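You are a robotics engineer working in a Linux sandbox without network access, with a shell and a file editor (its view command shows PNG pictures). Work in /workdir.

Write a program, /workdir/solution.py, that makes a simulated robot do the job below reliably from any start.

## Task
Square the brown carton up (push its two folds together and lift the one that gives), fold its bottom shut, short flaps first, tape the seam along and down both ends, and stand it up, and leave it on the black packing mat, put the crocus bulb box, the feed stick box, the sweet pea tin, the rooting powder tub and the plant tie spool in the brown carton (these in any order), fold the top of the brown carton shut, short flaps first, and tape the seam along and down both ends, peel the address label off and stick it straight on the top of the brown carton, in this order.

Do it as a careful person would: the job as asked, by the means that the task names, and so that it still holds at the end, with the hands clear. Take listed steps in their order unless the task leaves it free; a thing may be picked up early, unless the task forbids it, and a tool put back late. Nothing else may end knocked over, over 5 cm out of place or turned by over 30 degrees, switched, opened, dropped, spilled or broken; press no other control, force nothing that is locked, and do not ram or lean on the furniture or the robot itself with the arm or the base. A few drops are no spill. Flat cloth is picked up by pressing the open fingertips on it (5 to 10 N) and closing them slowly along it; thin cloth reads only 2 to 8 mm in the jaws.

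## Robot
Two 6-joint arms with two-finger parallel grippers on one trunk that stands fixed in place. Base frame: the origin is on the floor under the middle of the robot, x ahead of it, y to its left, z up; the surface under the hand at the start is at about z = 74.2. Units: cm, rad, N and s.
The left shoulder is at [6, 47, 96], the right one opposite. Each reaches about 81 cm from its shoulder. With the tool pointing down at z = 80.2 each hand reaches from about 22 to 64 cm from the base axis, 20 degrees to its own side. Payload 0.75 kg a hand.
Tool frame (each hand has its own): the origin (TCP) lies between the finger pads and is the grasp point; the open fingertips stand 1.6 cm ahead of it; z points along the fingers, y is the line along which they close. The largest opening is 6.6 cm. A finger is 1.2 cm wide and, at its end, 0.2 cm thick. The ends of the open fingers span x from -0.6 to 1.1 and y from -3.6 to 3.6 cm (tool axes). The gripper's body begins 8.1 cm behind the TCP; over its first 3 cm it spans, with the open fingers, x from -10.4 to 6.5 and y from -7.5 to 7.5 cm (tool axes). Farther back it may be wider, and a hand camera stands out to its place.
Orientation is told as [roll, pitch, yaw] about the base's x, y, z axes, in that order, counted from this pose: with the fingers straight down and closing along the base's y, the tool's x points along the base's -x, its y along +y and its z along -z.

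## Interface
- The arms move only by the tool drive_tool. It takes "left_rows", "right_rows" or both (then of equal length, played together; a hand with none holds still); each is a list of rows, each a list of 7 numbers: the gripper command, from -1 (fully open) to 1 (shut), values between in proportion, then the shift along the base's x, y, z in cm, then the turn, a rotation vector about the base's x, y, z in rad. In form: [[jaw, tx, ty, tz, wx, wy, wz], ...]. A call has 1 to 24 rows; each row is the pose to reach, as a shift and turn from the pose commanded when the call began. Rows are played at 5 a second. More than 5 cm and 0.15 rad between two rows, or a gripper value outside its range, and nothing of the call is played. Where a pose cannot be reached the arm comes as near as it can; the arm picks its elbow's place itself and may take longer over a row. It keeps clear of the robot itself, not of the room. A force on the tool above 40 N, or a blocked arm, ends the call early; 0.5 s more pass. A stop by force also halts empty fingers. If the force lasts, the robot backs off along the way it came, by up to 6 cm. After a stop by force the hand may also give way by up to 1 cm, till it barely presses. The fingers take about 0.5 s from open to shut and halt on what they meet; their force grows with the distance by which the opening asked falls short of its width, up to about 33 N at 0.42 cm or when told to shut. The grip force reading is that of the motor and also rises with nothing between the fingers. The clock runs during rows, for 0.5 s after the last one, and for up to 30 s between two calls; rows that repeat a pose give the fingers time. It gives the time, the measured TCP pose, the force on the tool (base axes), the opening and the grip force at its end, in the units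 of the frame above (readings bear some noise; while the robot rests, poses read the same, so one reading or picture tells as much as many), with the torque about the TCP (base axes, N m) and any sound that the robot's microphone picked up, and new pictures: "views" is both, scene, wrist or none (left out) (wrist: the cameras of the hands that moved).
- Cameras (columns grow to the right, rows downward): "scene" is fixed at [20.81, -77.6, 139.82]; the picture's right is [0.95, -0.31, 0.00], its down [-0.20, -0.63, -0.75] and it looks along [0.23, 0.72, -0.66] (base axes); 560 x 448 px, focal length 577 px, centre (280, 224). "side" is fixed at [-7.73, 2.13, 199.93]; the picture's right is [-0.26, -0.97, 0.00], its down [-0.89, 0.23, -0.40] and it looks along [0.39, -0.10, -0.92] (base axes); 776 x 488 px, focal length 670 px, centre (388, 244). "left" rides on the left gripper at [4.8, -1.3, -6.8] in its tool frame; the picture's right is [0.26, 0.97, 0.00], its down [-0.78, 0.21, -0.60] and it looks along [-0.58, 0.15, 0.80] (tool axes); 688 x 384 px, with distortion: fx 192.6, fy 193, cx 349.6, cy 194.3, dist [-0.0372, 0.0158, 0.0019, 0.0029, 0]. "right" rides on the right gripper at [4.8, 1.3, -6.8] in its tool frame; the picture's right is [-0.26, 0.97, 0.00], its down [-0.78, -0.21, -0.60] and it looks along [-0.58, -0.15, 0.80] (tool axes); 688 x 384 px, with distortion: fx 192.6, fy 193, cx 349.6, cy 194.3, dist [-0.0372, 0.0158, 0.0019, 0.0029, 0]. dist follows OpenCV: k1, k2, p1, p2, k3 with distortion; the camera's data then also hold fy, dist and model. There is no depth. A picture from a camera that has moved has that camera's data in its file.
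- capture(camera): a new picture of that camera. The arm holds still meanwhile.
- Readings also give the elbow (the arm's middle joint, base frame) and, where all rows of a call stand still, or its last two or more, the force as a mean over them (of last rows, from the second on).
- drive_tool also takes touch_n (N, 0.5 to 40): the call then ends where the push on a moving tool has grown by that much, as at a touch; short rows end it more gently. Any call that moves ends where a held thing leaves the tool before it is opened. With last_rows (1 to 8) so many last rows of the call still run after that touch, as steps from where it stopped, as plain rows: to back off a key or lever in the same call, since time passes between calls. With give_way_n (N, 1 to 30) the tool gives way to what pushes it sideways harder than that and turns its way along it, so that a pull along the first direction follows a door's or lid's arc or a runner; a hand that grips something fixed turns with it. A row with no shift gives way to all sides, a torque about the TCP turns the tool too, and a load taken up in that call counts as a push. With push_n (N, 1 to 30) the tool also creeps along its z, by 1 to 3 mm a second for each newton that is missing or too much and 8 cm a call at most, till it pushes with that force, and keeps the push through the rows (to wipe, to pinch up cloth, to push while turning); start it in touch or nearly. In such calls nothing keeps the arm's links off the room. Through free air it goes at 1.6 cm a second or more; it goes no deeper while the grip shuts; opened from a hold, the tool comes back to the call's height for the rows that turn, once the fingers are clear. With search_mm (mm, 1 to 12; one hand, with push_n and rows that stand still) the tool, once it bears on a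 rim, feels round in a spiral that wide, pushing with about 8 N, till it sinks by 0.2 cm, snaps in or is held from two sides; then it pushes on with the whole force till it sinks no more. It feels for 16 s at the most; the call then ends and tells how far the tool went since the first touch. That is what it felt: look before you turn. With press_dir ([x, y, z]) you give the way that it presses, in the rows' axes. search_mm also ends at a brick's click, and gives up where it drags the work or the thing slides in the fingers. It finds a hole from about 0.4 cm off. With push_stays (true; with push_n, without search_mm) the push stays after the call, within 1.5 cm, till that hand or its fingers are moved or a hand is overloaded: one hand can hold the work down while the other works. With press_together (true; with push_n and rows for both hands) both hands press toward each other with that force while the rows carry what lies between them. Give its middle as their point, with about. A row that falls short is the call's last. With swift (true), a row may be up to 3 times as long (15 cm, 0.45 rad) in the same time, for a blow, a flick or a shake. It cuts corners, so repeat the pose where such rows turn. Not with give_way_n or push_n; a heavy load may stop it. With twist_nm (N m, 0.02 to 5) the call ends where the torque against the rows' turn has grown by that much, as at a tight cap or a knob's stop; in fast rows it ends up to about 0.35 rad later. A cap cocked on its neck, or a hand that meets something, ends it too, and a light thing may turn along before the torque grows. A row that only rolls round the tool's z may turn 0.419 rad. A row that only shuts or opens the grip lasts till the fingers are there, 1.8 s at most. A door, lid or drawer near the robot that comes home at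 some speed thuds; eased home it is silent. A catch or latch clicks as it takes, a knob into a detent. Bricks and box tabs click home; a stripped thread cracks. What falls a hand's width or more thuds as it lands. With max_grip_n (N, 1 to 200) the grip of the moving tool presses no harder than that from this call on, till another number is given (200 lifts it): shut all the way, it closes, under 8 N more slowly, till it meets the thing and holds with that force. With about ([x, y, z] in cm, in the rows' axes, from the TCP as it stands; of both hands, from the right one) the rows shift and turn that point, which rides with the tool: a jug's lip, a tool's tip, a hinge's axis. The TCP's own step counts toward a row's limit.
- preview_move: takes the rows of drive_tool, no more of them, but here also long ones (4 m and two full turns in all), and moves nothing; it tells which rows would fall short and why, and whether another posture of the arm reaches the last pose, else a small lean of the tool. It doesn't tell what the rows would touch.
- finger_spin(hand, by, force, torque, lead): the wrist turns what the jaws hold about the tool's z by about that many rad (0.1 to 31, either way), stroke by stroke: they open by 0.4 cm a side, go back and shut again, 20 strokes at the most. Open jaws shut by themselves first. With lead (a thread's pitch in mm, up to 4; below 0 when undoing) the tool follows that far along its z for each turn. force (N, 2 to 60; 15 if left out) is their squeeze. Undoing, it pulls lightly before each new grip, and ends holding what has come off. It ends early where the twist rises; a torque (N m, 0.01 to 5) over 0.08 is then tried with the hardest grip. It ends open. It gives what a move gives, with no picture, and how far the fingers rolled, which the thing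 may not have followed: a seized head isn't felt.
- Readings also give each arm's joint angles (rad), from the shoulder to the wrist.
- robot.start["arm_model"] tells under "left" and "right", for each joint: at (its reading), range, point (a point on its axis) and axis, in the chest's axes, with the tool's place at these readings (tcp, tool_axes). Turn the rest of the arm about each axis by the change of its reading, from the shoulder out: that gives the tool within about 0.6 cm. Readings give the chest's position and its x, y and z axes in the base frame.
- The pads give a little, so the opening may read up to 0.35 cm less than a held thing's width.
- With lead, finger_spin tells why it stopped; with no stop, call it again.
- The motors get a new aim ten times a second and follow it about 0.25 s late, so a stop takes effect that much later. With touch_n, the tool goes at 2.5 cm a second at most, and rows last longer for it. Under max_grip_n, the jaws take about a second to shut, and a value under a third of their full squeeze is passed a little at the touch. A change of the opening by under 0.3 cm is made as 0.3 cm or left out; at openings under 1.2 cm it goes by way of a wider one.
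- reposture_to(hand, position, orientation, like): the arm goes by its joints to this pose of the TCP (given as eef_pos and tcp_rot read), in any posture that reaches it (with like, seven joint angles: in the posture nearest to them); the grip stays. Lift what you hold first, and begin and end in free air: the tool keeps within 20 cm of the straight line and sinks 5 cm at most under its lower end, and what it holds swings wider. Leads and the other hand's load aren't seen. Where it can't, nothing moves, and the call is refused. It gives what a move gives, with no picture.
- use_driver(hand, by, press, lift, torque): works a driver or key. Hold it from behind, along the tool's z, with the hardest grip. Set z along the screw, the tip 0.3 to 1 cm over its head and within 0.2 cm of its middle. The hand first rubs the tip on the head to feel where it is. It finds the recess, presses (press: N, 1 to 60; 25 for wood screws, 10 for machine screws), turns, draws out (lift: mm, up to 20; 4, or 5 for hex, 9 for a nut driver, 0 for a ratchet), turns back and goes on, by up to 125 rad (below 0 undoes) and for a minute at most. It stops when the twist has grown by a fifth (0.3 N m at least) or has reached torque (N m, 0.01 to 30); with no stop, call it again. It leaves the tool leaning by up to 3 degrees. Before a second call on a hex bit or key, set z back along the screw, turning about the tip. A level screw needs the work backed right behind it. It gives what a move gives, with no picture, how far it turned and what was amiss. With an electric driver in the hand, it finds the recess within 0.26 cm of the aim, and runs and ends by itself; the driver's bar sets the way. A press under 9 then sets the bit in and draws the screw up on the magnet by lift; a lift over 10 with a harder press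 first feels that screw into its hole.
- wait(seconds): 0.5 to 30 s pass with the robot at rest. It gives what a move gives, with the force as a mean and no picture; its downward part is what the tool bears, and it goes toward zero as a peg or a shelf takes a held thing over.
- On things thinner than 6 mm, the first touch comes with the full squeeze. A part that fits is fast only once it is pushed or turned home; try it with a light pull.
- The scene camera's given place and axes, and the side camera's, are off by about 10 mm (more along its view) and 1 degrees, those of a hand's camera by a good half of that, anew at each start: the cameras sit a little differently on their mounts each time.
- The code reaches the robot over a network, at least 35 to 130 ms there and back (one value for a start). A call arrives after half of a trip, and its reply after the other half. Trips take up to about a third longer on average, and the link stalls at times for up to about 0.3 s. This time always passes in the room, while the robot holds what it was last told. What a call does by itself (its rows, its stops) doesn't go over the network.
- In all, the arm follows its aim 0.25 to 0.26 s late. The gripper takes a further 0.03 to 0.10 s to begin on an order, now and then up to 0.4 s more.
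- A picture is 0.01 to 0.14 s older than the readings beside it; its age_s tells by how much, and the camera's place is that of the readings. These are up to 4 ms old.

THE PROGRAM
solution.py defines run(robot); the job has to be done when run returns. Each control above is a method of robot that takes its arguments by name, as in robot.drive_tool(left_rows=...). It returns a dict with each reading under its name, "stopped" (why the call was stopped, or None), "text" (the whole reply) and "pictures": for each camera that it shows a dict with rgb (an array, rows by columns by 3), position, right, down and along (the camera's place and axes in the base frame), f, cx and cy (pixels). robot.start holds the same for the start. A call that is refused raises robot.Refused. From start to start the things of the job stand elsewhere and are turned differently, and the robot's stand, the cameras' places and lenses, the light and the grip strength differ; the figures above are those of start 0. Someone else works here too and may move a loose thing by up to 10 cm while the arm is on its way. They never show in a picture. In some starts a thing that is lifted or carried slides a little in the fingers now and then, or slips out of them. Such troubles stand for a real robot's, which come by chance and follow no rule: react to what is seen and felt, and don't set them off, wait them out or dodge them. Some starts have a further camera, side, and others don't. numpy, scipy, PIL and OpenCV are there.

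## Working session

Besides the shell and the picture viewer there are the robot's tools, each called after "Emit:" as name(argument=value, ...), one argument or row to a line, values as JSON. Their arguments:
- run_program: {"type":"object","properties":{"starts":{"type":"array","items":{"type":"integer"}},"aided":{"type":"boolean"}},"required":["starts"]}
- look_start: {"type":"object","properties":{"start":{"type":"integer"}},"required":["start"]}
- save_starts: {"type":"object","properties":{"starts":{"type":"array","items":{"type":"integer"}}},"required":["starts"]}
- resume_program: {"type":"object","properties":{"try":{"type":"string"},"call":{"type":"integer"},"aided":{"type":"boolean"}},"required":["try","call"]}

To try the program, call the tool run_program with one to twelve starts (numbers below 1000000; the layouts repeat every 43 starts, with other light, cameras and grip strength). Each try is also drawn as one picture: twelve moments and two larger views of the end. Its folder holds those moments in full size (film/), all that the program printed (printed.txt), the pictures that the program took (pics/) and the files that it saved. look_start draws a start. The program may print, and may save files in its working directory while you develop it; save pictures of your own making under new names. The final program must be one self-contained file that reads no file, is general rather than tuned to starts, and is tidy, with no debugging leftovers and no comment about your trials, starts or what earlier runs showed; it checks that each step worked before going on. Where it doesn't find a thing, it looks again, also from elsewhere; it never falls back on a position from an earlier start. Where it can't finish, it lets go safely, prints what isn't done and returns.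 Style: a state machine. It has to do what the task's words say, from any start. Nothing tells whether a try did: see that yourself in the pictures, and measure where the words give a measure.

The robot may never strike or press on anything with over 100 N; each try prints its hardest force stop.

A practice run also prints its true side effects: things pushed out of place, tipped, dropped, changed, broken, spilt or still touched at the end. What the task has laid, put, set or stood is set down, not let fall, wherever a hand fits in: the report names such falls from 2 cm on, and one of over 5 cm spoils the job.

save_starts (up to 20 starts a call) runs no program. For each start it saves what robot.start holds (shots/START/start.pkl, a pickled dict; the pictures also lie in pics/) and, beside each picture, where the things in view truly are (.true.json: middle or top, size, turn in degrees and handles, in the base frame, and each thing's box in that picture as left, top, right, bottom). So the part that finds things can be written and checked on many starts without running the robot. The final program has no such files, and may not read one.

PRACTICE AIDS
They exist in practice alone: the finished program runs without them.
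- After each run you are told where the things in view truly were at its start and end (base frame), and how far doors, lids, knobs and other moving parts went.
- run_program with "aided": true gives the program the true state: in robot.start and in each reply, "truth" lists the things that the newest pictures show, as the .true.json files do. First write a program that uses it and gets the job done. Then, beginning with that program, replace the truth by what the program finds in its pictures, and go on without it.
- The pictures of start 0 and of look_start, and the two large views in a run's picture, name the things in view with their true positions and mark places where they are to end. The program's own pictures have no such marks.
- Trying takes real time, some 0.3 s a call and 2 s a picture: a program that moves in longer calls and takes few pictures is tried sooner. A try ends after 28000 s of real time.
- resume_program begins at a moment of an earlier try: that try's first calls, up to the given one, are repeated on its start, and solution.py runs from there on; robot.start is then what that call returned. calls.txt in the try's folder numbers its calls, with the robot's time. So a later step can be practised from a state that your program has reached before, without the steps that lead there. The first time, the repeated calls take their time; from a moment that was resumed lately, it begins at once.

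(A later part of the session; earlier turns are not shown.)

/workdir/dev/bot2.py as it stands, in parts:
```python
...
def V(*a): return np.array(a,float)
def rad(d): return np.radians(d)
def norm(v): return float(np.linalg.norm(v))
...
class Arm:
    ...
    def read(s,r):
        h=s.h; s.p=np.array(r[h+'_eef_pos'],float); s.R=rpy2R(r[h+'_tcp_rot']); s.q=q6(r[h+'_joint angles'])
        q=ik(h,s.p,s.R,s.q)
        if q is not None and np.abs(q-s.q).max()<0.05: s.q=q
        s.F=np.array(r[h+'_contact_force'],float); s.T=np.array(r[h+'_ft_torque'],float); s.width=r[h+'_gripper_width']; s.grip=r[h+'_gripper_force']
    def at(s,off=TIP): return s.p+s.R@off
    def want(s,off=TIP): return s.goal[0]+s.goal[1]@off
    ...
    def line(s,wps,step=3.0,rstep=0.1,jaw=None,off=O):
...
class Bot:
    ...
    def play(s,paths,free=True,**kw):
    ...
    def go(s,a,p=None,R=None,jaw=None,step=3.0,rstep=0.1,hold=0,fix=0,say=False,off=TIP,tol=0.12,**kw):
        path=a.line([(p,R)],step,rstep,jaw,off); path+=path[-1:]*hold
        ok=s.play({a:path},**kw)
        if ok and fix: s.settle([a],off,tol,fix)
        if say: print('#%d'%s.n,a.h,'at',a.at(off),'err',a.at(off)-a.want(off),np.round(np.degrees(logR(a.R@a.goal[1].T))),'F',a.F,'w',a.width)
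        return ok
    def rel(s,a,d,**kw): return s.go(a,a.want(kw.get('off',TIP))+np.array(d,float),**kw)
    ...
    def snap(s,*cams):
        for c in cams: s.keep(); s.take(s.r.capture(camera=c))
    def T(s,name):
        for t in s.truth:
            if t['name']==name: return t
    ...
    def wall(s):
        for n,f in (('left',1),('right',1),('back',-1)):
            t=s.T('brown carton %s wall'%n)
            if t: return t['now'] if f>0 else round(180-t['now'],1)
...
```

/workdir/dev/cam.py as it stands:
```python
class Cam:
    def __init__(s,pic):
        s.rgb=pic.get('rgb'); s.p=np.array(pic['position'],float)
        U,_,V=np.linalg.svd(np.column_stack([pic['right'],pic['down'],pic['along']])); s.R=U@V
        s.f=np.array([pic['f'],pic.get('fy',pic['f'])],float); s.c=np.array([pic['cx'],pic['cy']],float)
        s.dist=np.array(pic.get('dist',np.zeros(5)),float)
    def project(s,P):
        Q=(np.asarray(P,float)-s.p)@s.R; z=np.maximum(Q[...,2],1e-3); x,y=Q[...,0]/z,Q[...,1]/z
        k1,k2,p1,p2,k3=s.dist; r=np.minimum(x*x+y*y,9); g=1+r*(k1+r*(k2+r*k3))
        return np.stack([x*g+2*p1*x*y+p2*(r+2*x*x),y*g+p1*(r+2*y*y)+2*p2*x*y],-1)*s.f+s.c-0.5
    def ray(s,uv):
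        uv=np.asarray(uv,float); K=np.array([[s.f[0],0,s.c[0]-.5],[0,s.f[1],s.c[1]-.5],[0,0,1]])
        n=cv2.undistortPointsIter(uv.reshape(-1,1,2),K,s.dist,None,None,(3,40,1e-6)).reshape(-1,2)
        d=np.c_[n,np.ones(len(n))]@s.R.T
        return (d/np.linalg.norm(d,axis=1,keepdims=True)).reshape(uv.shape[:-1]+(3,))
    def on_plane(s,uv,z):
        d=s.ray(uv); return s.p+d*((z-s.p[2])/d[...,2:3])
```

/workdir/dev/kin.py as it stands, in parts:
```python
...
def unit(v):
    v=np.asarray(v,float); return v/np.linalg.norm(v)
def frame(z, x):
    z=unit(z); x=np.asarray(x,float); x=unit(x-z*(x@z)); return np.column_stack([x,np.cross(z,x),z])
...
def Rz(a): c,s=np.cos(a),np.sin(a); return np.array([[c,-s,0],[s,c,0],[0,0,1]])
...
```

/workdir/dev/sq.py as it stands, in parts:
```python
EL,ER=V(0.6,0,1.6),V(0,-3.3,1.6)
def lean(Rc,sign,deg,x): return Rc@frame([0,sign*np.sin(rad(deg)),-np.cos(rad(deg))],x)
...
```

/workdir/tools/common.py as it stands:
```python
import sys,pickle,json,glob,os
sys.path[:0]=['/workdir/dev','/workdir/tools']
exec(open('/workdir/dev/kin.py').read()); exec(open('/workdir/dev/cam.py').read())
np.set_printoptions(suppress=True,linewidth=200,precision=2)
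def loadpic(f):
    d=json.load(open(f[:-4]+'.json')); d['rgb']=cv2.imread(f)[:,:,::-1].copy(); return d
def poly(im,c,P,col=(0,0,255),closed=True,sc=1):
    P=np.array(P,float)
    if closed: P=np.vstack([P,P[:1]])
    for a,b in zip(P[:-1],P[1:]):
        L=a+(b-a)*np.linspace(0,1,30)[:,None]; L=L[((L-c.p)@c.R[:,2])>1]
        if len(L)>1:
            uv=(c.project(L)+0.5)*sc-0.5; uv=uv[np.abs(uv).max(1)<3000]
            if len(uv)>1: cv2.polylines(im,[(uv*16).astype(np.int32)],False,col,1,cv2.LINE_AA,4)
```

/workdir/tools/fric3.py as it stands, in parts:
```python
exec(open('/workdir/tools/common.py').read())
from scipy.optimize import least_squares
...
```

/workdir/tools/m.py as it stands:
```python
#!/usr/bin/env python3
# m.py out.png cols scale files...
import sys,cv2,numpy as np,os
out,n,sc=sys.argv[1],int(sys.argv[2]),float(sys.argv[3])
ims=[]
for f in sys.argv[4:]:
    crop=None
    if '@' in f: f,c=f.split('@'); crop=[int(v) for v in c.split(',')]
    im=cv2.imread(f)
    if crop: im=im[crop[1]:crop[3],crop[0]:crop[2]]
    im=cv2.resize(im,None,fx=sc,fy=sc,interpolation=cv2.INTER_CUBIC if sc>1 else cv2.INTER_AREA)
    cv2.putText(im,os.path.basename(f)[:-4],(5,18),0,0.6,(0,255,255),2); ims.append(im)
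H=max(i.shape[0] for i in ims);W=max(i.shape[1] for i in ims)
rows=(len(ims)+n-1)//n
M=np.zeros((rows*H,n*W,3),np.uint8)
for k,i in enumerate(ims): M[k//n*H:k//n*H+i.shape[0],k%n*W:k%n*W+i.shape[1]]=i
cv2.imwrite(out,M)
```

Emit:
run_program(
  starts=[21],
  aided=true,
)

```text
start 21: the program ran to its end; ended at 58 s after 52 calls; force stops 0; side effects: none; picture: runs/025_start21/film.png
truly, at the start (base frame, cm): brown carton middle [38.5, 0.5, 74.4], turned -90.0 degrees; black packing mat top [38.5, -7.0, 74.2], turned 90.0 degrees; crocus bulb box middle [33.4, 27.2, 76.0], turned -89.0 degrees; brown carton inside top [34.0, 0.5, 82.0], turned -90.0 degrees; feed stick box middle [42.5, 24.8, 75.2], turned -70.0 degrees; sweet pea tin middle [54.4, 19.2, 75.1], turned -37.0 degrees; rooting powder tub middle [56.6, 27.4, 76.0], turned -85.0 degrees; plant tie spool middle [56.5, 3.4, 76.0], turned 29.0 degrees; address label middle [61.5, -17.0, 81.5], turned -90.0 degrees; hanging planter middle [57.0, 41.0, 121.1], turned 90.0 degrees; brown carton front bottom flap middle [29.6, 0.5, 74.4], turned to 0.0 degrees (shut 90.0, open 0.0); brown carton back bottom flap middle [29.6, -14.5, 75.3], turned to 0.0 degrees (shut 90.0, open 0.0); brown carton left wall middle [38.5, 4.0, 75.0], turned to 2.0 degrees (shut 90.0, open 0.0); brown carton left bottom flap middle [30.0, 4.0, 75.0], turned to 0.0 degrees (shut 90.0, open 0.0); brown carton back wall middle [38.5, -14.5, 75.3], turned to 178.0 degrees (shut 90.0, open 0.0); brown carton left top flap middle [47.0, 4.0, 75.0], turned to 0.0 degrees (shut 90.0, open 0.0)
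truly, at the end (base frame, cm): brown carton middle [39.5, 10.3, 75.6], turned -91.0 degrees; black packing mat top [38.5, -7.0, 74.2], turned 90.0 degrees; crocus bulb box middle [33.4, 27.2, 76.0], turned -89.0 degrees; brown carton inside top [35.0, 9.5, 83.2], turned -91.0 degrees; feed stick box middle [42.5, 24.8, 75.2], turned -70.0 degrees; sweet pea tin middle [54.4, 19.2, 75.1], turned -37.0 degrees; rooting powder tub middle [56.6, 27.4, 76.0], turned -85.0 degrees; plant tie spool middle [56.5, 3.4, 76.0], turned 29.0 degrees; address label middle [61.5, -17.0, 81.5], turned -90.0 degrees; brown carton back wall middle [39.3, -4.5, 78.5], turned to 164.1 degrees (shut 90.0, open 0.0); brown carton right wall middle [39.2, -8.1, 75.6], turned to 15.9 degrees (shut 90.0, open 0.0); brown carton back bottom flap middle [30.4, -4.4, 78.5], turned to 0.0 degrees (shut 90.0, open 0.0); brown carton back top flap middle [48.2, -4.6, 78.5], turned to 0.0 degrees (shut 90.0, open 0.0); brown carton right top flap middle [47.7, -8.1, 75.7], turned to 0.5 degrees (shut 90.0, open 0.0); brown carton left wall middle [39.5, 13.9, 78.4], turned to 15.9 degrees (shut 90.0, open 0.0); brown carton left bottom flap middle [31.0, 14.0, 78.4], turned to 0.0 degrees (shut 90.0, open 0.0)
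truly, parts that move: brown carton front bottom flap turns from 90 (shut) to 0 (open) degrees: 0 at the start, 0 to 0.7 on the way, 0.7 at the end; brown carton back bottom flap turns from 90 (shut) to 0 (open) degrees: 0 at the start, 0 to 0 on the way, 0 at the end; brown carton left wall turns from 90 (shut) to 0 (open) degrees: 2 at the start, 2 to 69.8 on the way, 15.9 at the end; brown carton left bottom flap turns from 90 (shut) to 0 (open) degrees: 0 at the start, 0 to 0 on the way, 0 at the end; brown carton back wall turns from 90 (shut) to 0 (open) degrees: 178 at the start, 110.2 to 178 on the way, 164.1 at the end; brown carton left top flap turns from 90 (shut) to 0 (open) degrees: 0 at the start, 0 to 0 on the way, 0 at the end; brown carton back top flap turns from 90 (shut) to 0 (open) degrees: 0 at the start, 0 to 0 on the way, 0 at the end; brown carton right wall turns from 90 (shut) to 0 (open) degrees: 15.9 at the start, 15.9 to 15.9 on the way, 15.9 at the end
34 25 10.7 [39.1, 0.7, 75.4] 5 [ 0.81 -0.93 -0.36] [2.  4.2 3.3] [-1.6 -8.  -3.6]
35 70 69.8 [39.0, 0.8, 74.5] 0 [ 0.55 -0.18 -0.1 ] [ 4.2 -0.2 -0.7] [-5.9 -8.8  0.4]
36 90 15.9 [39.5, 10.3, 75.6] 6 [ 0.1   0.03 -0.64] [ 0.2 -0.2 -4.1] [-6.4 -7.9 -0.5]
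38 100 15.9 [39.5, 10.3, 75.6] 6 [ 0.1  -0.09 -0.53] [-0.4 -0.6 -4. ] [-6.3 -8.  -2.2]
39 110 15.9 [39.5, 10.3, 75.6] 6 [ 0.11 -0.14 -0.55] [-0.7 -1.2 -2.8] [-7.3 -9.7 -1.3]
40 120 15.9 [39.5, 10.3, 75.6] 6 [ 0.06 -0.22 -0.68] [ 0.1 -1.1 -3.6] [-6.7 -9.8 -0.8]
41 130 15.9 [39.5, 10.3, 75.6] 6 [ 0.02 -0.26 -0.78] [-0.1 -1.1 -2.8] [ -6.6 -10.7  -0.8]
42 140 15.9 [39.5, 10.3, 75.6] 6 [-0.08 -0.35 -0.77] [ 0.2 -0.9 -2.9] [ -7.9 -12.4  -0.7]
44 130 15.9 [39.5, 10.3, 75.6] 6 [-0.05 -0.03 -0.99] [ 0.7 -1.3 -2.6] [ 8.5 11.5 -0.6]
45 120 15.9 [39.5, 10.3, 75.6] 6 [ 0.08  0.06 -0.8 ] [ 1.3 -1.7 -3.2] [ 7.9 11.  -0.8]
46 110 15.9 [39.5, 10.3, 75.6] 6 [ 0.06  0.08 -0.67] [ 0.8 -1.2 -2.7] [ 6.5  9.5 -0.7]
47 100 15.9 [39.5, 10.3, 75.6] 6 [ 0.21  0.12 -0.5 ] [ 0.6 -1.5 -2.9] [ 7.5  8.7 -0.5]
48 90 15.9 [39.5, 10.3, 75.6] 6 [ 0.2   0.13 -0.36] [ 0.9 -1.1 -2. ] [ 6.7  8.5 -0.4]
49 80 15.9 [39.5, 10.3, 75.6] 6 [ 0.31  0.08 -0.23] [ 0.8 -1.4 -2.8] [ 6.4  7.5 -0.3]
50 70 15.9 [39.5, 10.3, 75.6] 6 [ 0.24  0.13 -0.12] [ 1.1 -0.7 -2. ] [6.3 6.3 0. ]
51 60 15.9 [39.5, 10.3, 75.6] 6 [ 0.19  0.02 -0.02] [ 2.  -0.8 -2.3] [ 6.5  5.6 -0.6]
```

```bash
cd /workdir; cat > dev/e11.py <<'EOF'
def main(b):
    L,R=b.L,b.R; Rc=Rz(0); u=Y
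    b.snap('side')
    A=L.at(EL); B=V(39.0,0.8-11,74.2+0.35)
    EI=V(0,3.3,1.6)
    def arc(t,r=15): return B+r*(-u*np.cos(rad(t))+Z*np.sin(rad(t)))
    def say(t): print(b.n,t,b.wall(),b.T('brown carton')['centre'],b.T('brown carton')['tilt'],R.at(EI)-arc(t),R.F)
    R8=lean(Rc,1,6,-X)
    top=lambda t,dz: arc(t)+6.5*u+(0.35+dz)*Z
    b.go(R,top(73,0.5),R8,off=EI,free=False,step=0.5); say(73)
    b.go(R,top(76,-0.3),off=EI,free=False,step=0.5); say(76)
    b.play({L:L.line([(A+5*u,None),(A+9*u+8*Z,None),(A+18*u+18*Z,None)],2,off=EL)}); say(76)
    b.snap('scene')
    for t in (90,100,110,120,130,140):
        b.go(R,top(t,-0.3),off=EI,free=False,step=0.7); say(t)
    b.snap('scene')
    for t in (130,120,110,100,90,80,70,60):
        b.go(R,top(t,0.5)-0.5*u,off=EI,free=False,step=1); say(t)
    b.snap('scene')
EOF
./mk -r 025 35 dev/sq.py dev/e11.py
```

```text
(no output)
```

Emit:
resume_program(
  try="025_start21",
  call=35,
  aided=true,
)

```text
start 21: the program ran to its end; ended at 64 s after 21 calls; force stops 0; side effects: none; picture: runs/026_start21/film.png
truly, at the start (base frame, cm): brown carton middle [38.5, 0.5, 74.4], turned -90.0 degrees; black packing mat top [38.5, -7.0, 74.2], turned 90.0 degrees; crocus bulb box middle [33.4, 27.2, 76.0], turned -89.0 degrees; brown carton inside top [34.0, 0.5, 82.0], turned -90.0 degrees; feed stick box middle [42.5, 24.8, 75.2], turned -70.0 degrees; sweet pea tin middle [54.4, 19.2, 75.1], turned -37.0 degrees; rooting powder tub middle [56.6, 27.4, 76.0], turned -85.0 degrees; plant tie spool middle [56.5, 3.4, 76.0], turned 29.0 degrees; address label middle [61.5, -17.0, 81.5], turned -90.0 degrees; hanging planter middle [57.0, 41.0, 121.1], turned 90.0 degrees; brown carton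 front bottom flap middle [29.6, 0.5, 74.4], turned to 0.0 degrees (shut 90.0, open 0.0); brown carton back bottom flap middle [29.6, -14.5, 75.3], turned to 0.0 degrees (shut 90.0, open 0.0); brown carton left wall middle [38.5, 4.0, 75.0], turned to 2.0 degrees (shut 90.0, open 0.0); brown carton left bottom flap middle [30.0, 4.0, 75.0], turned to 0.0 degrees (shut 90.0, open 0.0); brown carton back wall middle [38.5, -14.5, 75.3], turned to 178.0 degrees (shut 90.0, open 0.0); brown carton left top flap middle [47.0, 4.0, 75.0], turned to 0.0 degrees (shut 90.0, open 0.0)
truly, at the end (base frame, cm): brown carton middle [39.1, 5.1, 74.4], turned -90.0 degrees; black packing mat top [38.5, -7.0, 74.2], turned 90.0 degrees; crocus bulb box middle [33.4, 27.2, 76.0], turned -89.0 degrees; brown carton inside top [34.6, 5.1, 82.0], turned -90.0 degrees; feed stick box middle [42.5, 24.8, 75.2], turned -70.0 degrees; sweet pea tin middle [54.4, 19.2, 75.1], turned -37.0 degrees; rooting powder tub middle [56.6, 27.4, 76.0], turned -85.0 degrees; plant tie spool middle [56.5, 3.4, 76.0], turned 29.0 degrees; address label middle [61.5, -17.0, 81.5], turned -90.0 degrees; brown carton back wall middle [39.0, -8.5, 81.2], turned to 154.7 degrees (shut 90.0, open 0.0); brown carton right wall middle [39.0, -12.8, 77.6], turned to 25.3 degrees (shut 90.0, open 0.0); brown carton back top flap middle [47.9, -8.5, 81.2], turned to 0.0 degrees (shut 90.0, open 0.0); brown carton back bottom flap middle [30.1, -8.5, 81.2], turned to 0.0 degrees (shut 90.0, open 0.0); brown carton right top flap middle [47.5, -12.8, 77.6], turned to -0.0 degrees (shut 90.0, open 0.0); brown carton right bottom flap middle [30.5, -12.8, 77.6], turned to -0.0 degrees (shut 90.0, open 0.0); hanging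 planter middle [57.0, 41.0, 121.1], turned 90.0 degrees
truly, parts that move: brown carton front bottom flap turns from 90 (shut) to 0 (open) degrees: 0 at the start, 0 to 0 on the way, 0 at the end; brown carton back bottom flap turns from 90 (shut) to 0 (open) degrees: 0 at the start, 0 to 0 on the way, 0 at the end; brown carton left wall turns from 90 (shut) to 0 (open) degrees: 2 at the start, 2 to 76.1 on the way, 25.3 at the end; brown carton left bottom flap turns from 90 (shut) to 0 (open) degrees: 0 at the start, 0 to 0 on the way, 0 at the end; brown carton back wall turns from 90 (shut) to 0 (open) degrees: 178 at the start, 103.9 to 178 on the way, 154.7 at the end; brown carton left top flap turns from 90 (shut) to 0 (open) degrees: 0 at the start, 0 to 0 on the way, 0 at the end; brown carton back top flap turns from 90 (shut) to 0 (open) degrees: 0 at the start, 0 to 0 on the way, 0 at the end; brown carton right top flap turns from 90 (shut) to 0 (open) degrees: -0 at the start, -0 to -0 on the way, -0 at the end
37 73 72.3 [39.3, 0.8, 74.5] 1 [0.58 6.23 0.65] [-6.2 -7.9 -1. ]
38 76 76.1 [39.2, 0.8, 74.5] 0 [0.76 6.23 0.5 ] [ -7.4 -10.4   6.8]
39 76 25.3 [39.1, 5.1, 74.4] 0 [0.42 6.7  0.04] [-3.2 -4.8  1.6]
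41 90 25.3 [39.1, 5.1, 74.4] 0 [ 0.26  6.55 -0.31] [-6.4 -8.1 -0.9]
42 100 25.3 [39.1, 5.1, 74.4] 0 [ 0.2   6.5  -0.37] [-7.4 -7.7 -1.2]
43 110 25.3 [39.1, 5.1, 74.4] 0 [ 0.22  6.43 -0.48] [-6.4 -9.4 -1.6]
44 120 25.3 [39.1, 5.1, 74.4] 0 [ 0.12  6.36 -0.6 ] [ -8.  -11.   -0.8]
45 130 25.3 [39.1, 5.1, 74.4] 0 [ 0.01  6.3  -0.66] [ -8.9 -13.4  -0.8]
46 140 25.3 [39.1, 5.1, 74.4] 0 [ 0.05  6.21 -0.8 ] [ -8.  -14.9  -0.4]
48 130 25.3 [39.1, 5.1, 74.4] 0 [ 0.07  5.89 -0.42] [10.2 15.3 -0.6]
49 120 25.3 [39.1, 5.1, 74.4] 0 [ 0.12  5.97 -0.32] [ 8.7 13.5  0.2]
50 110 25.3 [39.1, 5.1, 74.4] 0 [ 0.22  6.06 -0.11] [ 8.3 11.  -0.3]
51 100 25.3 [39.1, 5.1, 74.4] 0 [0.27 6.13 0.08] [ 8.  11.5 -0.7]
52 90 25.3 [39.1, 5.1, 74.4] 0 [0.35 6.1  0.2 ] [7.2 9.3 0.1]
53 80 25.3 [39.1, 5.1, 74.4] 0 [0.32 6.13 0.4 ] [ 6.5  7.4 -1.3]
54 70 25.3 [39.1, 5.1, 74.4] 0 [0.38 6.17 0.55] [ 6.6  7.6 -1.3]
55 60 25.3 [39.1, 5.1, 74.4] 0 [0.39 6.18 0.65] [ 5.7  6.7 -0.8]
```

```bash
cd /workdir; cat > dev/e11.py <<'EOF'
def main(b):
    L,R=b.L,b.R; Rc=Rz(0); u=Y
    b.snap('side')
    B=V(39.0,0.8-11,74.2+0.35)
    def pts(th,al): return B+22*(u*np.cos(rad(al))+Z*np.sin(rad(al))), B+15*(-u*np.cos(rad(th-al))+Z*np.sin(rad(th-al)))
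    def say(t): print(b.n,t,b.wall(),b.T('brown carton')['centre'],b.T('brown carton')['tilt'],norm(L.at(EL)-R.at(ER)).__round__(1),L.F,R.F)
    def to(seq):
        pl=[];pr=[]
        for th,al in seq:
            A,C=pts(th,al); d=unit(C-A)
            RL=lean(Rc,-1,18+max(0,th-al-70),-Y); RR=lean(Rc,1,14+al,-X)
            pl.append((L.jaw,A+0.1*d-RL@EL,RL)); pr.append((R.jaw,C-0.3*d-RR@ER,RR))
        b.play({L:pl,R:pr},free=False); say(seq[-1])
    f=lambda th:(th,(th-70)*0.7)
    for t0 in range(70,135,13): to([f(t) for t in np.linspace(t0,t0+13,6)[1:]])
    b.snap('scene')
    for t0 in range(135,70,-13): to([f(t) for t in np.linspace(t0,t0-13,6)[1:]])
    b.snap('scene')
    for t in (60,50,40): to([(t+k,0) for k in (7,4,0)])
    b.snap('scene')
EOF
./mk -r 025 35 dev/sq.py dev/e11.py
```

```text
(no output)
```

Emit:
resume_program(
  try="025_start21",
  call=35,
  aided=true,
)

```text
start 21: the program ran to its end; ended at 59 s after 17 calls; force stops 0; side effects: sw carton right is still touched; sw carton back is still touched; sw carton left is still touched; picture: runs/027_start21/film.png
truly, at the start (base frame, cm): brown carton middle [38.5, 0.5, 74.4], turned -90.0 degrees; black packing mat top [38.5, -7.0, 74.2], turned 90.0 degrees; crocus bulb box middle [33.4, 27.2, 76.0], turned -89.0 degrees; brown carton inside top [34.0, 0.5, 82.0], turned -90.0 degrees; feed stick box middle [42.5, 24.8, 75.2], turned -70.0 degrees; sweet pea tin middle [54.4, 19.2, 75.1], turned -37.0 degrees; rooting powder tub middle [56.6, 27.4, 76.0], turned -85.0 degrees; plant tie spool middle [56.5, 3.4, 76.0], turned 29.0 degrees; address label middle [61.5, -17.0, 81.5], turned -90.0 degrees; hanging planter middle [57.0, 41.0, 121.1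], turned 90.0 degrees; brown carton front bottom flap middle [29.6, 0.5, 74.4], turned to 0.0 degrees (shut 90.0, open 0.0); brown carton back bottom flap middle [29.6, -14.5, 75.3], turned to 0.0 degrees (shut 90.0, open 0.0); brown carton left wall middle [38.5, 4.0, 75.0], turned to 2.0 degrees (shut 90.0, open 0.0); brown carton left bottom flap middle [30.0, 4.0, 75.0], turned to 0.0 degrees (shut 90.0, open 0.0); brown carton back wall middle [38.5, -14.5, 75.3], turned to 178.0 degrees (shut 90.0, open 0.0); brown carton left top flap middle [47.0, 4.0, 75.0], turned to 0.0 degrees (shut 90.0, open 0.0)
truly, at the end (base frame, cm): brown carton middle [39.4, 0.6, 74.4], turned -89.0 degrees; crocus bulb box middle [33.4, 27.2, 76.0], turned -89.0 degrees; brown carton inside top [35.0, 0.5, 82.1], turned -89.0 degrees; feed stick box middle [42.5, 24.8, 75.2], turned -70.0 degrees; sweet pea tin middle [54.4, 19.2, 75.1], turned -37.0 degrees; rooting powder tub middle [56.6, 27.4, 76.0], turned -85.0 degrees; plant tie spool middle [56.5, 3.4, 76.0], turned 29.0 degrees; address label middle [61.5, -17.0, 81.5], turned -90.0 degrees; brown carton right wall middle [39.6, -16.1, 79.4], turned to 42.1 degrees (shut 90.0, open 0.0); brown carton left wall middle [39.3, 6.1, 79.8], turned to 42.1 degrees (shut 90.0, open 0.0); brown carton back wall middle [39.6, -10.6, 84.8], turned to 137.9 degrees (shut 90.0, open 0.0); brown carton left bottom flap middle [30.8, 6.0, 79.8], turned to 0.0 degrees (shut 90.0, open 0.0); brown carton right bottom flap middle [31.1, -16.2, 79.4], turned to -0.0 degrees (shut 90.0, open 0.0); brown carton right top flap middle [48.1, -16.0, 79.4], turned to -0.0 degrees (shut 90.0, open 0.0); brown carton left top flap middle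 [47.8, 6.3, 79.8], turned to 0.0 degrees (shut 90.0, open 0.0); brown carton back bottom flap middle [30.7, -10.7, 84.8], turned to 0.0 degrees (shut 90.0, open 0.0)
truly, parts that move: brown carton front bottom flap turns from 90 (shut) to 0 (open) degrees: 0 at the start, 0 to 0 on the way, 0 at the end; brown carton back bottom flap turns from 90 (shut) to 0 (open) degrees: 0 at the start, 0 to 0 on the way, 0 at the end; brown carton left wall turns from 90 (shut) to 0 (open) degrees: 2 at the start, 2 to 135 on the way, 42.1 at the end; brown carton left bottom flap turns from 90 (shut) to 0 (open) degrees: 0 at the start, 0 to 0 on the way, 0 at the end; brown carton back wall turns from 90 (shut) to 0 (open) degrees: 178 at the start, 45 to 178 on the way, 137.9 at the end; brown carton left top flap turns from 90 (shut) to 0 (open) degrees: 0 at the start, 0 to 0 on the way, 0 at the end; brown carton back top flap turns from 90 (shut) to 0 (open) degrees: 0 at the start, 0 to 0 on the way, 0 at the end; brown carton right top flap turns from 90 (shut) to 0 (open) degrees: -0 at the start, -0 to -0 on the way, -0 at the end
37 (np.float64(83.0), np.float64(9.1)) 82.2 [39.3, 0.8, 75.9] 8 28.7 [ 6.2 -2.3 -4.1] [5.4 3.  3. ]
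38 (np.float64(96.0), np.float64(18.2)) 96.0 [39.3, 0.3, 77.6] 17 25.8 [ 1.6 -0.1 -5.1] [6.4 2.8 3.2]
39 (np.float64(109.0), np.float64(27.299999999999997)) 109.9 [39.3, -0.5, 79.3] 27 22.5 [-0.9  2.7 -5.1] [4.6 2.9 1.9]
40 (np.float64(122.0), np.float64(36.4)) 124.5 [39.3, -1.5, 80.8] 36 18.8 [ 0.9  3.1 -3.9] [ 1.2 -0.4  7.1]
41 (np.float64(135.0), np.float64(45.5)) 135.0 [39.4, -2.5, 82.0] 44 16.0 [-2.1  6.2 -4.5] [-0.6 -5.1  9.9]
43 (np.float64(122.0), np.float64(36.4)) 126.7 [39.4, -1.6, 81.0] 38 18.2 [0.7 0.  3.3] [-1.5 -2.7  0. ]
44 (np.float64(109.0), np.float64(27.299999999999997)) 113.6 [39.3, -0.7, 79.6] 28 21.6 [0.9 1.5 2.8] [-2.9 -2.9  1.4]
45 (np.float64(96.0), np.float64(18.2)) 100.7 [39.3, 0.1, 77.9] 19 24.7 [1.9 0.3 2. ] [-5.8 -6.   6.9]
46 (np.float64(83.0), np.float64(9.1)) 87.1 [39.3, 0.5, 76.2] 10 27.7 [-4.3  7.9  2.6] [-7.2 -7.5  5.9]
47 (np.float64(70.0), np.float64(0.0)) 74.1 [39.3, 0.6, 74.5] 1 30.3 [-7.2 10.2  7.5] [-7.3 -7.   5.5]
49 (60, 0) 63.6 [39.3, 0.6, 74.5] 1 32.1 [-5.6  8.8  7.5] [3.1 2.3 6. ]
50 (50, 0) 52.2 [39.4, 0.6, 74.5] 0 33.8 [-6.5  8.2  6.2] [4.4 2.6 4.7]
51 (40, 0) 42.2 [39.4, 0.6, 74.4] 0 34.9 [-6.2  8.4  6.1] [ 0.1 -1.2  5. ]
```

```bash
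cd /workdir; python - <<'EOF'
s=open('dev/e11.py').read()
i=s.index("    f=lambda th")
s=s[:i]+'''    to([(t,a) for t,a in zip(np.linspace(135,100,12),np.linspace(45,28,12))])
    b.snap('scene')
    for i in range(8):
        d=unit(R.want(ER)-L.want(EL))
        b.rel(R,d*0.8+0.15*Z,free=False,off=ER); say(i)
    b.snap('scene')
    b.rel(R,V(0,-5,5)); b.rel(L,V(0,5,0),step=1); say(0)
    b.snap('scene')
'''
s=s.replace("print(b.n,t,","print(b.n,np.round(t),")
open('dev/e12.py','w').write(s)
EOF
./mk -r 027 41 dev/sq.py dev/e12.py
```

```text
(no output)
```

Emit:
resume_program(
  try="027_start21",
  call=41,
  aided=true,
)

```text
start 21: the program ran to its end; ended at 60 s after 15 calls; force stops 0; side effects: none; picture: runs/028_start21/film.png
truly, at the start (base frame, cm): brown carton middle [38.5, 0.5, 74.4], turned -90.0 degrees; black packing mat top [38.5, -7.0, 74.2], turned 90.0 degrees; crocus bulb box middle [33.4, 27.2, 76.0], turned -89.0 degrees; brown carton inside top [34.0, 0.5, 82.0], turned -90.0 degrees; feed stick box middle [42.5, 24.8, 75.2], turned -70.0 degrees; sweet pea tin middle [54.4, 19.2, 75.1], turned -37.0 degrees; rooting powder tub middle [56.6, 27.4, 76.0], turned -85.0 degrees; plant tie spool middle [56.5, 3.4, 76.0], turned 29.0 degrees; address label middle [61.5, -17.0, 81.5], turned -90.0 degrees; hanging planter middle [57.0, 41.0, 121.1], turned 90.0 degrees; brown carton front bottom flap middle [29.6, 0.5, 74.4], turned to 0.0 degrees (shut 90.0, open 0.0); brown carton back bottom flap middle [29.6, -14.5, 75.3], turned to 0.0 degrees (shut 90.0, open 0.0); brown carton left wall middle [38.5, 4.0, 75.0], turned to 2.0 degrees (shut 90.0, open 0.0); brown carton left bottom flap middle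 [30.0, 4.0, 75.0], turned to 0.0 degrees (shut 90.0, open 0.0); brown carton back wall middle [38.5, -14.5, 75.3], turned to 178.0 degrees (shut 90.0, open 0.0); brown carton left top flap middle [47.0, 4.0, 75.0], turned to 0.0 degrees (shut 90.0, open 0.0)
truly, at the end (base frame, cm): brown carton middle [39.3, -0.9, 74.4], turned -92.0 degrees; black packing mat top [38.5, -7.0, 74.2], turned 90.0 degrees; crocus bulb box middle [33.4, 27.2, 76.0], turned -89.0 degrees; feed stick box middle [42.5, 24.8, 75.2], turned -70.0 degrees; sweet pea tin middle [54.4, 19.2, 75.1], turned -37.0 degrees; rooting powder tub middle [56.6, 27.4, 76.0], turned -85.0 degrees; plant tie spool middle [56.5, 3.4, 76.0], turned 29.0 degrees; address label middle [61.5, -17.0, 81.5], turned -90.0 degrees; brown carton left wall middle [39.7, 8.8, 82.0], turned to 78.8 degrees (shut 90.0, open 0.0); brown carton left bottom flap middle [31.2, 9.1, 82.0], turned to 0.0 degrees (shut 90.0, open 0.0); brown carton left top flap middle [48.2, 8.5, 82.0], turned to 0.0 degrees (shut 90.0, open 0.0); brown carton back wall middle [39.2, -3.8, 89.5], turned to 101.2 degrees (shut 90.0, open 0.0); brown carton back bottom flap middle [30.3, -3.5, 89.5], turned to 0.0 degrees (shut 90.0, open 0.0); brown carton right wall middle [38.9, -13.5, 81.9], turned to 78.8 degrees (shut 90.0, open 0.0); brown carton front bottom flap middle [30.4, -0.6, 74.4], turned to 0.0 degrees (shut 90.0, open 0.0); brown carton back top flap middle [48.1, -4.1, 89.5], turned to 0.0 degrees (shut 90.0, open 0.0)
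truly, parts that move: brown carton front bottom flap turns from 90 (shut) to 0 (open) degrees: 0 at the start, 0 to 0 on the way, 0 at the end; brown carton back bottom flap turns from 90 (shut) to 0 (open) degrees: 0 at the start, 0 to 0 on the way, 0 at the end; brown carton left wall turns from 90 (shut) to 0 (open) degrees: 2 at the start, 2 to 135 on the way, 78.8 at the end; brown carton left bottom flap turns from 90 (shut) to 0 (open) degrees: 0 at the start, 0 to 0 on the way, 0 at the end; brown carton back wall turns from 90 (shut) to 0 (open) degrees: 178 at the start, 45 to 178 on the way, 101.2 at the end; brown carton left top flap turns from 90 (shut) to 0 (open) degrees: 0 at the start, 0 to 0 on the way, 0 at the end; brown carton back top flap turns from 90 (shut) to 0 (open) degrees: 0 at the start, 0 to 0 on the way, 0 at the end; brown carton right top flap turns from 90 (shut) to 0 (open) degrees: -0 at the start, -0 to -0 on the way, -0 at the end
43 [100.  28.] 103.2 [39.3, -0.6, 79.5] 28 24.0 [-5.1  8.3  1.8] [-1.7 -2.9  1.1]
45 0 100.0 [39.2, -0.7, 79.5] 28 24.7 [-5.7  7.5  0.6] [ 6.   3.6 -0.3]
46 1 98.6 [39.1, -1.4, 79.2] 26 25.1 [-6.   5.9 -0.5] [ 6.6  5.4 -2. ]
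47 2 78.8 [39.3, -0.9, 74.4] 0 25.9 [-4.4  4.9  0.5] [ 6.4  3.7 -2.2]
48 3 78.8 [39.3, -0.9, 74.4] 0 26.7 [-4.3  4.3  1.9] [ 5.2  5.1 -2.2]
49 4 78.8 [39.3, -0.9, 74.4] 0 27.5 [-4.   4.9  0.1] [ 6.4  3.7 -1.2]
50 5 78.8 [39.3, -0.9, 74.4] 0 28.5 [-4.9  4.7  0.2] [ 6.   4.5 -1.1]
51 6 78.8 [39.3, -0.9, 74.4] 0 29.3 [-4.2  4.6  0.2] [ 6.9  4.  -1.2]
52 7 78.8 [39.3, -0.9, 74.4] 0 30.1 [-4.4  5.1  1.1] [ 6.5  4.2 -0.9]
55 0 78.8 [39.3, -0.9, 74.4] 0 41.0 [ 5.9 -5.9 -1.9] [ 0.7  0.7 -4.1]
```

```bash
cd /workdir; cat > dev/e13.py <<'EOF'
CAM={'right':(V(4.8,1.3,-6.8),unit([-0.58,-0.15,0.80])),'left':(V(4.8,-1.3,-6.8),unit([-0.58,0.15,0.80]))}
def main(b):
    L,R=b.L,b.R
    G=V(42.9,-35.8,76.9)
    b.go(R,V(40,-30,95),frame(-Z,-X),jaw=-1)
    for p,z,x in [((46,-36,83),(0.3,0,-1),X),((44,-36,85),(0,0,-1),X)]: pass
    for p,z,x in [((52,-37,82.5),(0.2,0,-1),-X),((52,-40,83),(0.3,0,-1),Y),((53,-35,83),(0.3,0,-1),-Y),((42,-36,84),(0,0,-1),-X),((36,-38,83),(0,0,-1),Y),((46,-47,81),(0.3,0.1,-1),Y),((49,-27,81),(0.4,0,-1),-Y)]:
        try:
            b.go(R,V(*p[:2],90),frame(z,x)); b.go(R,V(*p),fix=1); b.snap('right'); b.rel(R,6*Z)
        except Unreachable as e: print(e)
    b.snap('side','scene')
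    print([t for t in b.truth if 'gun' in t['name']])
EOF
./mk dev/e13.py
```

```text
(no output)
```

Emit:
run_program(
  starts=[21],
  aided=true,
)

```text
start 21: the program ran to its end; ended at 35 s after 28 calls; force stops 0; side effects: none; picture: runs/029_start21/film.png
truly, at the start (base frame, cm): brown carton middle [38.5, 0.5, 74.4], turned -90.0 degrees; black packing mat top [38.5, -7.0, 74.2], turned 90.0 degrees; crocus bulb box middle [33.4, 27.2, 76.0], turned -89.0 degrees; brown carton inside top [34.0, 0.5, 82.0], turned -90.0 degrees; feed stick box middle [42.5, 24.8, 75.2], turned -70.0 degrees; sweet pea tin middle [54.4, 19.2, 75.1], turned -37.0 degrees; rooting powder tub middle [56.6, 27.4, 76.0], turned -85.0 degrees; plant tie spool middle [56.5, 3.4, 76.0], turned 29.0 degrees; address label middle [61.5, -17.0, 81.5], turned -90.0 degrees; hanging planter middle [57.0, 41.0, 121.1], turned 90.0 degrees; brown carton front bottom flap middle [29.6, 0.5, 74.4], turned to 0.0 degrees (shut 90.0, open 0.0); brown carton back bottom flap middle [29.6, -14.5, 75.3], turned to 0.0 degrees (shut 90.0, open 0.0); brown carton left wall middle [38.5, 4.0, 75.0], turned to 2.0 degrees (shut 90.0, open 0.0); brown carton left bottom flap middle [30.0, 4.0, 75.0], turned to 0.0 degrees (shut 90.0, open 0.0); brown carton back wall middle [38.5, -14.5, 75.3], turned to 178.0 degrees (shut 90.0, open 0.0); brown carton left top flap middle [47.0, 4.0, 75.0], turned to 0.0 degrees (shut 90.0, open 0.0)
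truly, at the end (base frame, cm): brown carton middle [38.5, 0.5, 74.4], turned -90.0 degrees; black packing mat top [38.5, -7.0, 74.2], turned 90.0 degrees; crocus bulb box middle [33.4, 27.2, 76.0], turned -89.0 degrees; brown carton inside top [34.0, 0.5, 82.0], turned -90.0 degrees; feed stick box middle [42.5, 24.8, 75.2], turned -70.0 degrees; sweet pea tin middle [54.4, 19.2, 75.1], turned -37.0 degrees; rooting powder tub middle [56.6, 27.4, 76.0], turned -85.0 degrees; plant tie spool middle [56.5, 3.4, 76.0], turned 29.0 degrees; address label middle [61.5, -17.0, 81.5], turned -90.0 degrees; red tape gun middle [42.9, -35.8, 76.9], turned 5.0 degrees; hanging planter middle [57.0, 41.0, 121.1], turned 90.0 degrees; cream windowsill pot middle [41.0, -74.0, 79.0], turned -75.0 degrees; terracotta windowsill pot middle [55.0, -74.0, 79.0], turned -75.0 degrees; brown carton left wall middle [38.5, 4.0, 75.0], turned to 2.0 degrees (shut 90.0, open 0.0); brown carton left bottom flap middle [30.0, 4.0, 75.0], turned to 0.0 degrees (shut 90.0, open 0.0); brown carton left top flap middle [47.0, 4.0, 75.0], turned to 0.0 degrees (shut 90.0, open 0.0)
truly, parts that move: brown carton front bottom flap turns from 90 (shut) to 0 (open) degrees: 0 at the start, 0 to 0 on the way, 0 at the end; brown carton back bottom flap turns from 90 (shut) to 0 (open) degrees: 0 at the start, 0 to 0 on the way, 0 at the end; brown carton left wall turns from 90 (shut) to 0 (open) degrees: 2 at the start, 2 to 2 on the way, 2 at the end; brown carton left bottom flap turns from 90 (shut) to 0 (open) degrees: 0 at the start, 0 to 0 on the way, 0 at the end; brown carton back wall turns from 90 (shut) to 0 (open) degrees: 178 at the start, 178 to 178 on the way, 178 at the end;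 brown carton left top flap turns from 90 (shut) to 0 (open) degrees: 0 at the start, 0 to 0 on the way, 0 at the end; brown carton back top flap turns from 90 (shut) to 0 (open) degrees: 0 at the start, 0 to 0 on the way, 0 at the end; brown carton right top flap turns from 90 (shut) to 0 (open) degrees: -0 at the start, -0 to -0 on the way, -0 at the end
right [ 51.95 -37.97  90.94] [ 0.22  0.29  1.73 -0.08  0.84  3.12]
right [ 46.73 -38.41  89.79] [0.19 0.11 2.05 0.05 0.59 3.09]
[{'name': 'red tape gun', 'centre': [42.9, -35.8, 76.9], 'size': [30.7, 12.5, 5.8], 'yaw': 5.0, 'tilt': 0, 'foot_top_z': [74.0, 79.8], 'handles': [[33.7, -38.3, 76.9]]}]
```

```bash
cd /workdir; P=$(ls -d runs/* | tail -1)/pics; python tools/m.py tmp/a.png 2 1.1 $(ls $P/*right.png | sed -n 2,9p)
```

```text
(no output)
```

View /workdir/tmp/a.png

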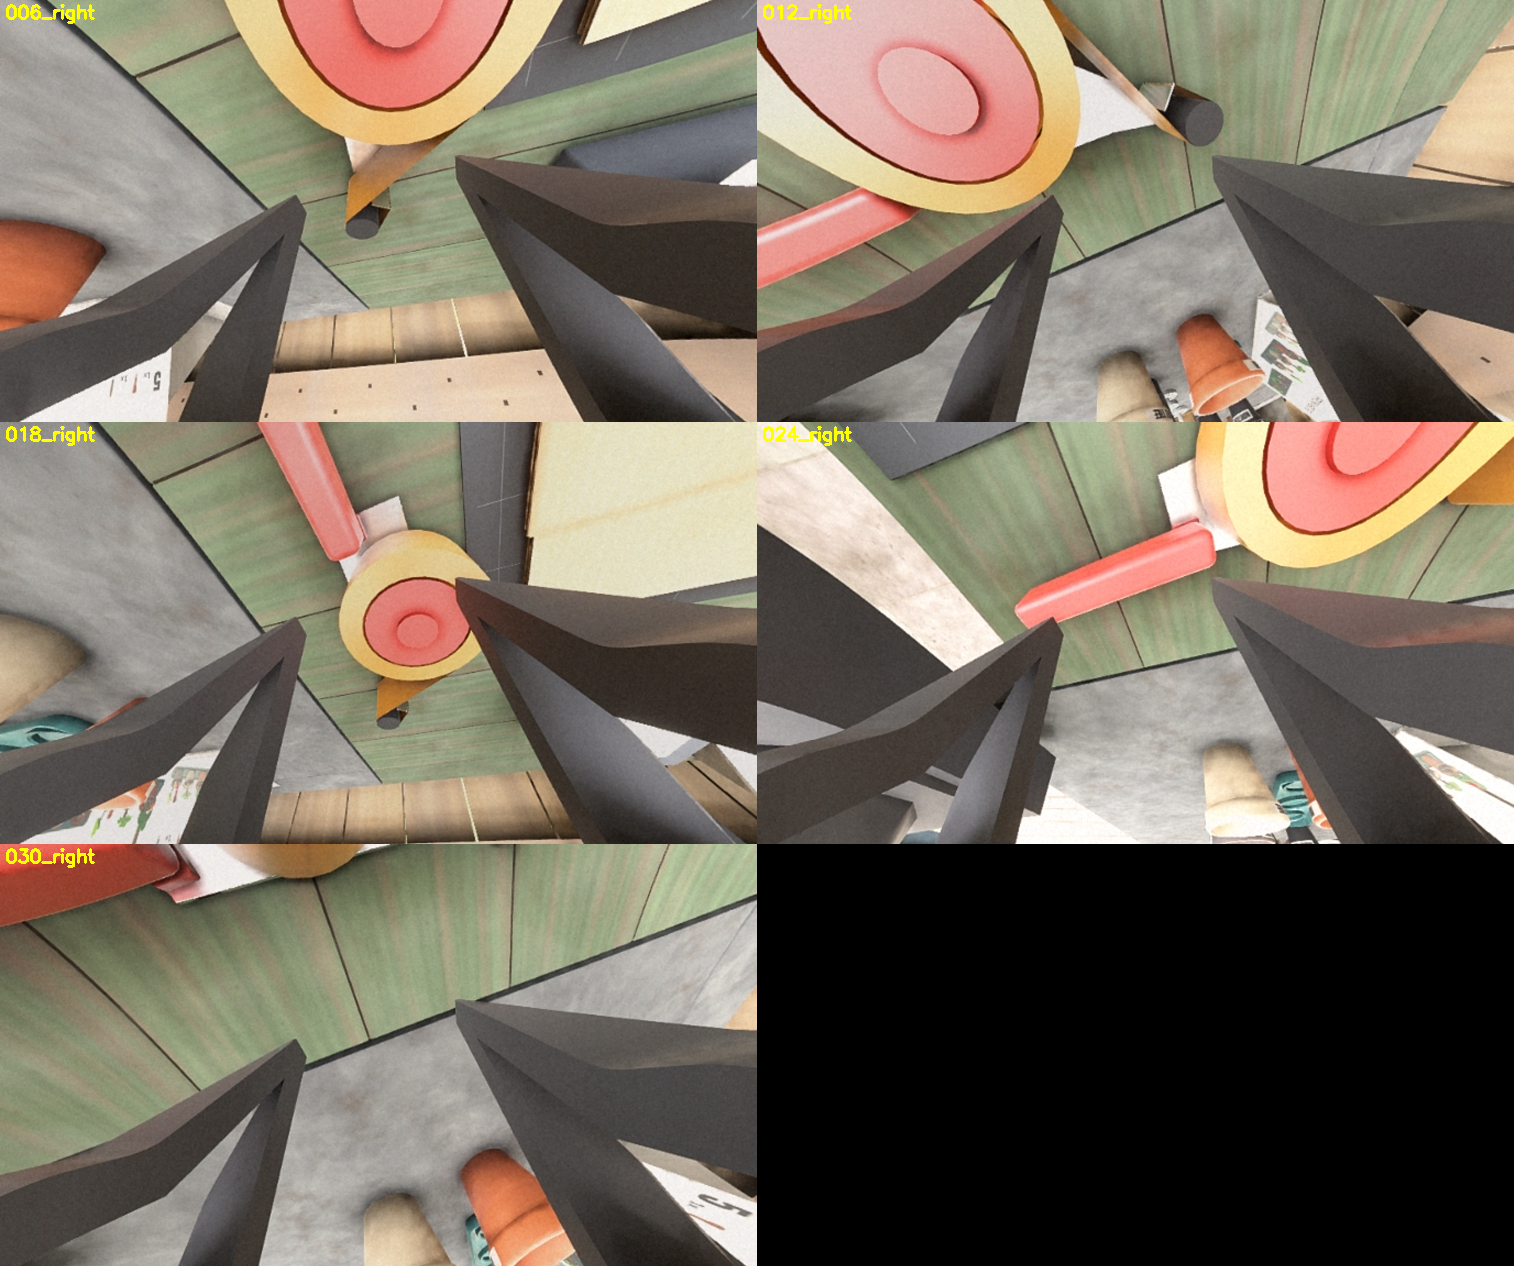

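```bash
cd /workdir; cat > tools/rect.py <<'EOF'
# rect.py out x0 x1 y0 y1 pxPerCm cols file:z ...   top view, x to the right, y up
exec(open('/workdir/tools/common.py').read())
out=sys.argv[1]; x0,x1,y0,y1,s=map(float,sys.argv[2:7]); n=int(sys.argv[7]); ims=[]
for a in sys.argv[8:]:
    f,z=a.split(':'); c=Cam(loadpic(f))
    xs=np.arange(x0,x1,1/s); ys=np.arange(y1,y0,-1/s); G=np.stack([*np.meshgrid(xs,ys),np.full((len(ys),len(xs)),float(z))],-1)
    uv=c.project(G).astype(np.float32); im=cv2.remap(c.rgb[:,:,::-1].copy(),uv[...,0],uv[...,1],cv2.INTER_CUBIC)
    st=2 if s<40 else 1
    for x in range(int(np.ceil(x0)),int(x1)+1):
        if x%st==0:
            cv2.putText(im,str(x),(int((x-x0)*s)-8,im.shape[0]-4),0,0.4,(255,255,0))
            for y in range(int(np.ceil(y0)),int(y1)+1):
                if y%st==0: cv2.circle(im,(int((x-x0)*s),int((y1-y)*s)),1,(255,0,0),-1); cv2.putText(im,str(y),(2,int((y1-y)*s)+4),0,0.4,(255,255,0))
    cv2.putText(im,os.path.basename(f)[:-4]+' z'+z,(30,15),0,0.5,(0,255,255)); ims.append(im)
while len(ims)%n: ims.append(ims[0]*0)
cv2.imwrite(out,np.vstack([np.hstack(ims[i:i+n]) for i in range(0,len(ims),n)]))
EOF
P=runs/029_start21/pics; python tools/rect.py tmp/a.png 25 61 -44 -27 22 2 $P/012_right.png:79.6 $P/012_right.png:74.2 $P/018_right.png:79.6 $P/018_right.png:77.8 $P/024_right.png:77.8 $P/024_right.png:74.2; python tools/m.py tmp/b.png 2 5 $P/012_right.png@300,30,460,150 $P/006_right.png@280,120,440,240
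```

```text
(no output)
```

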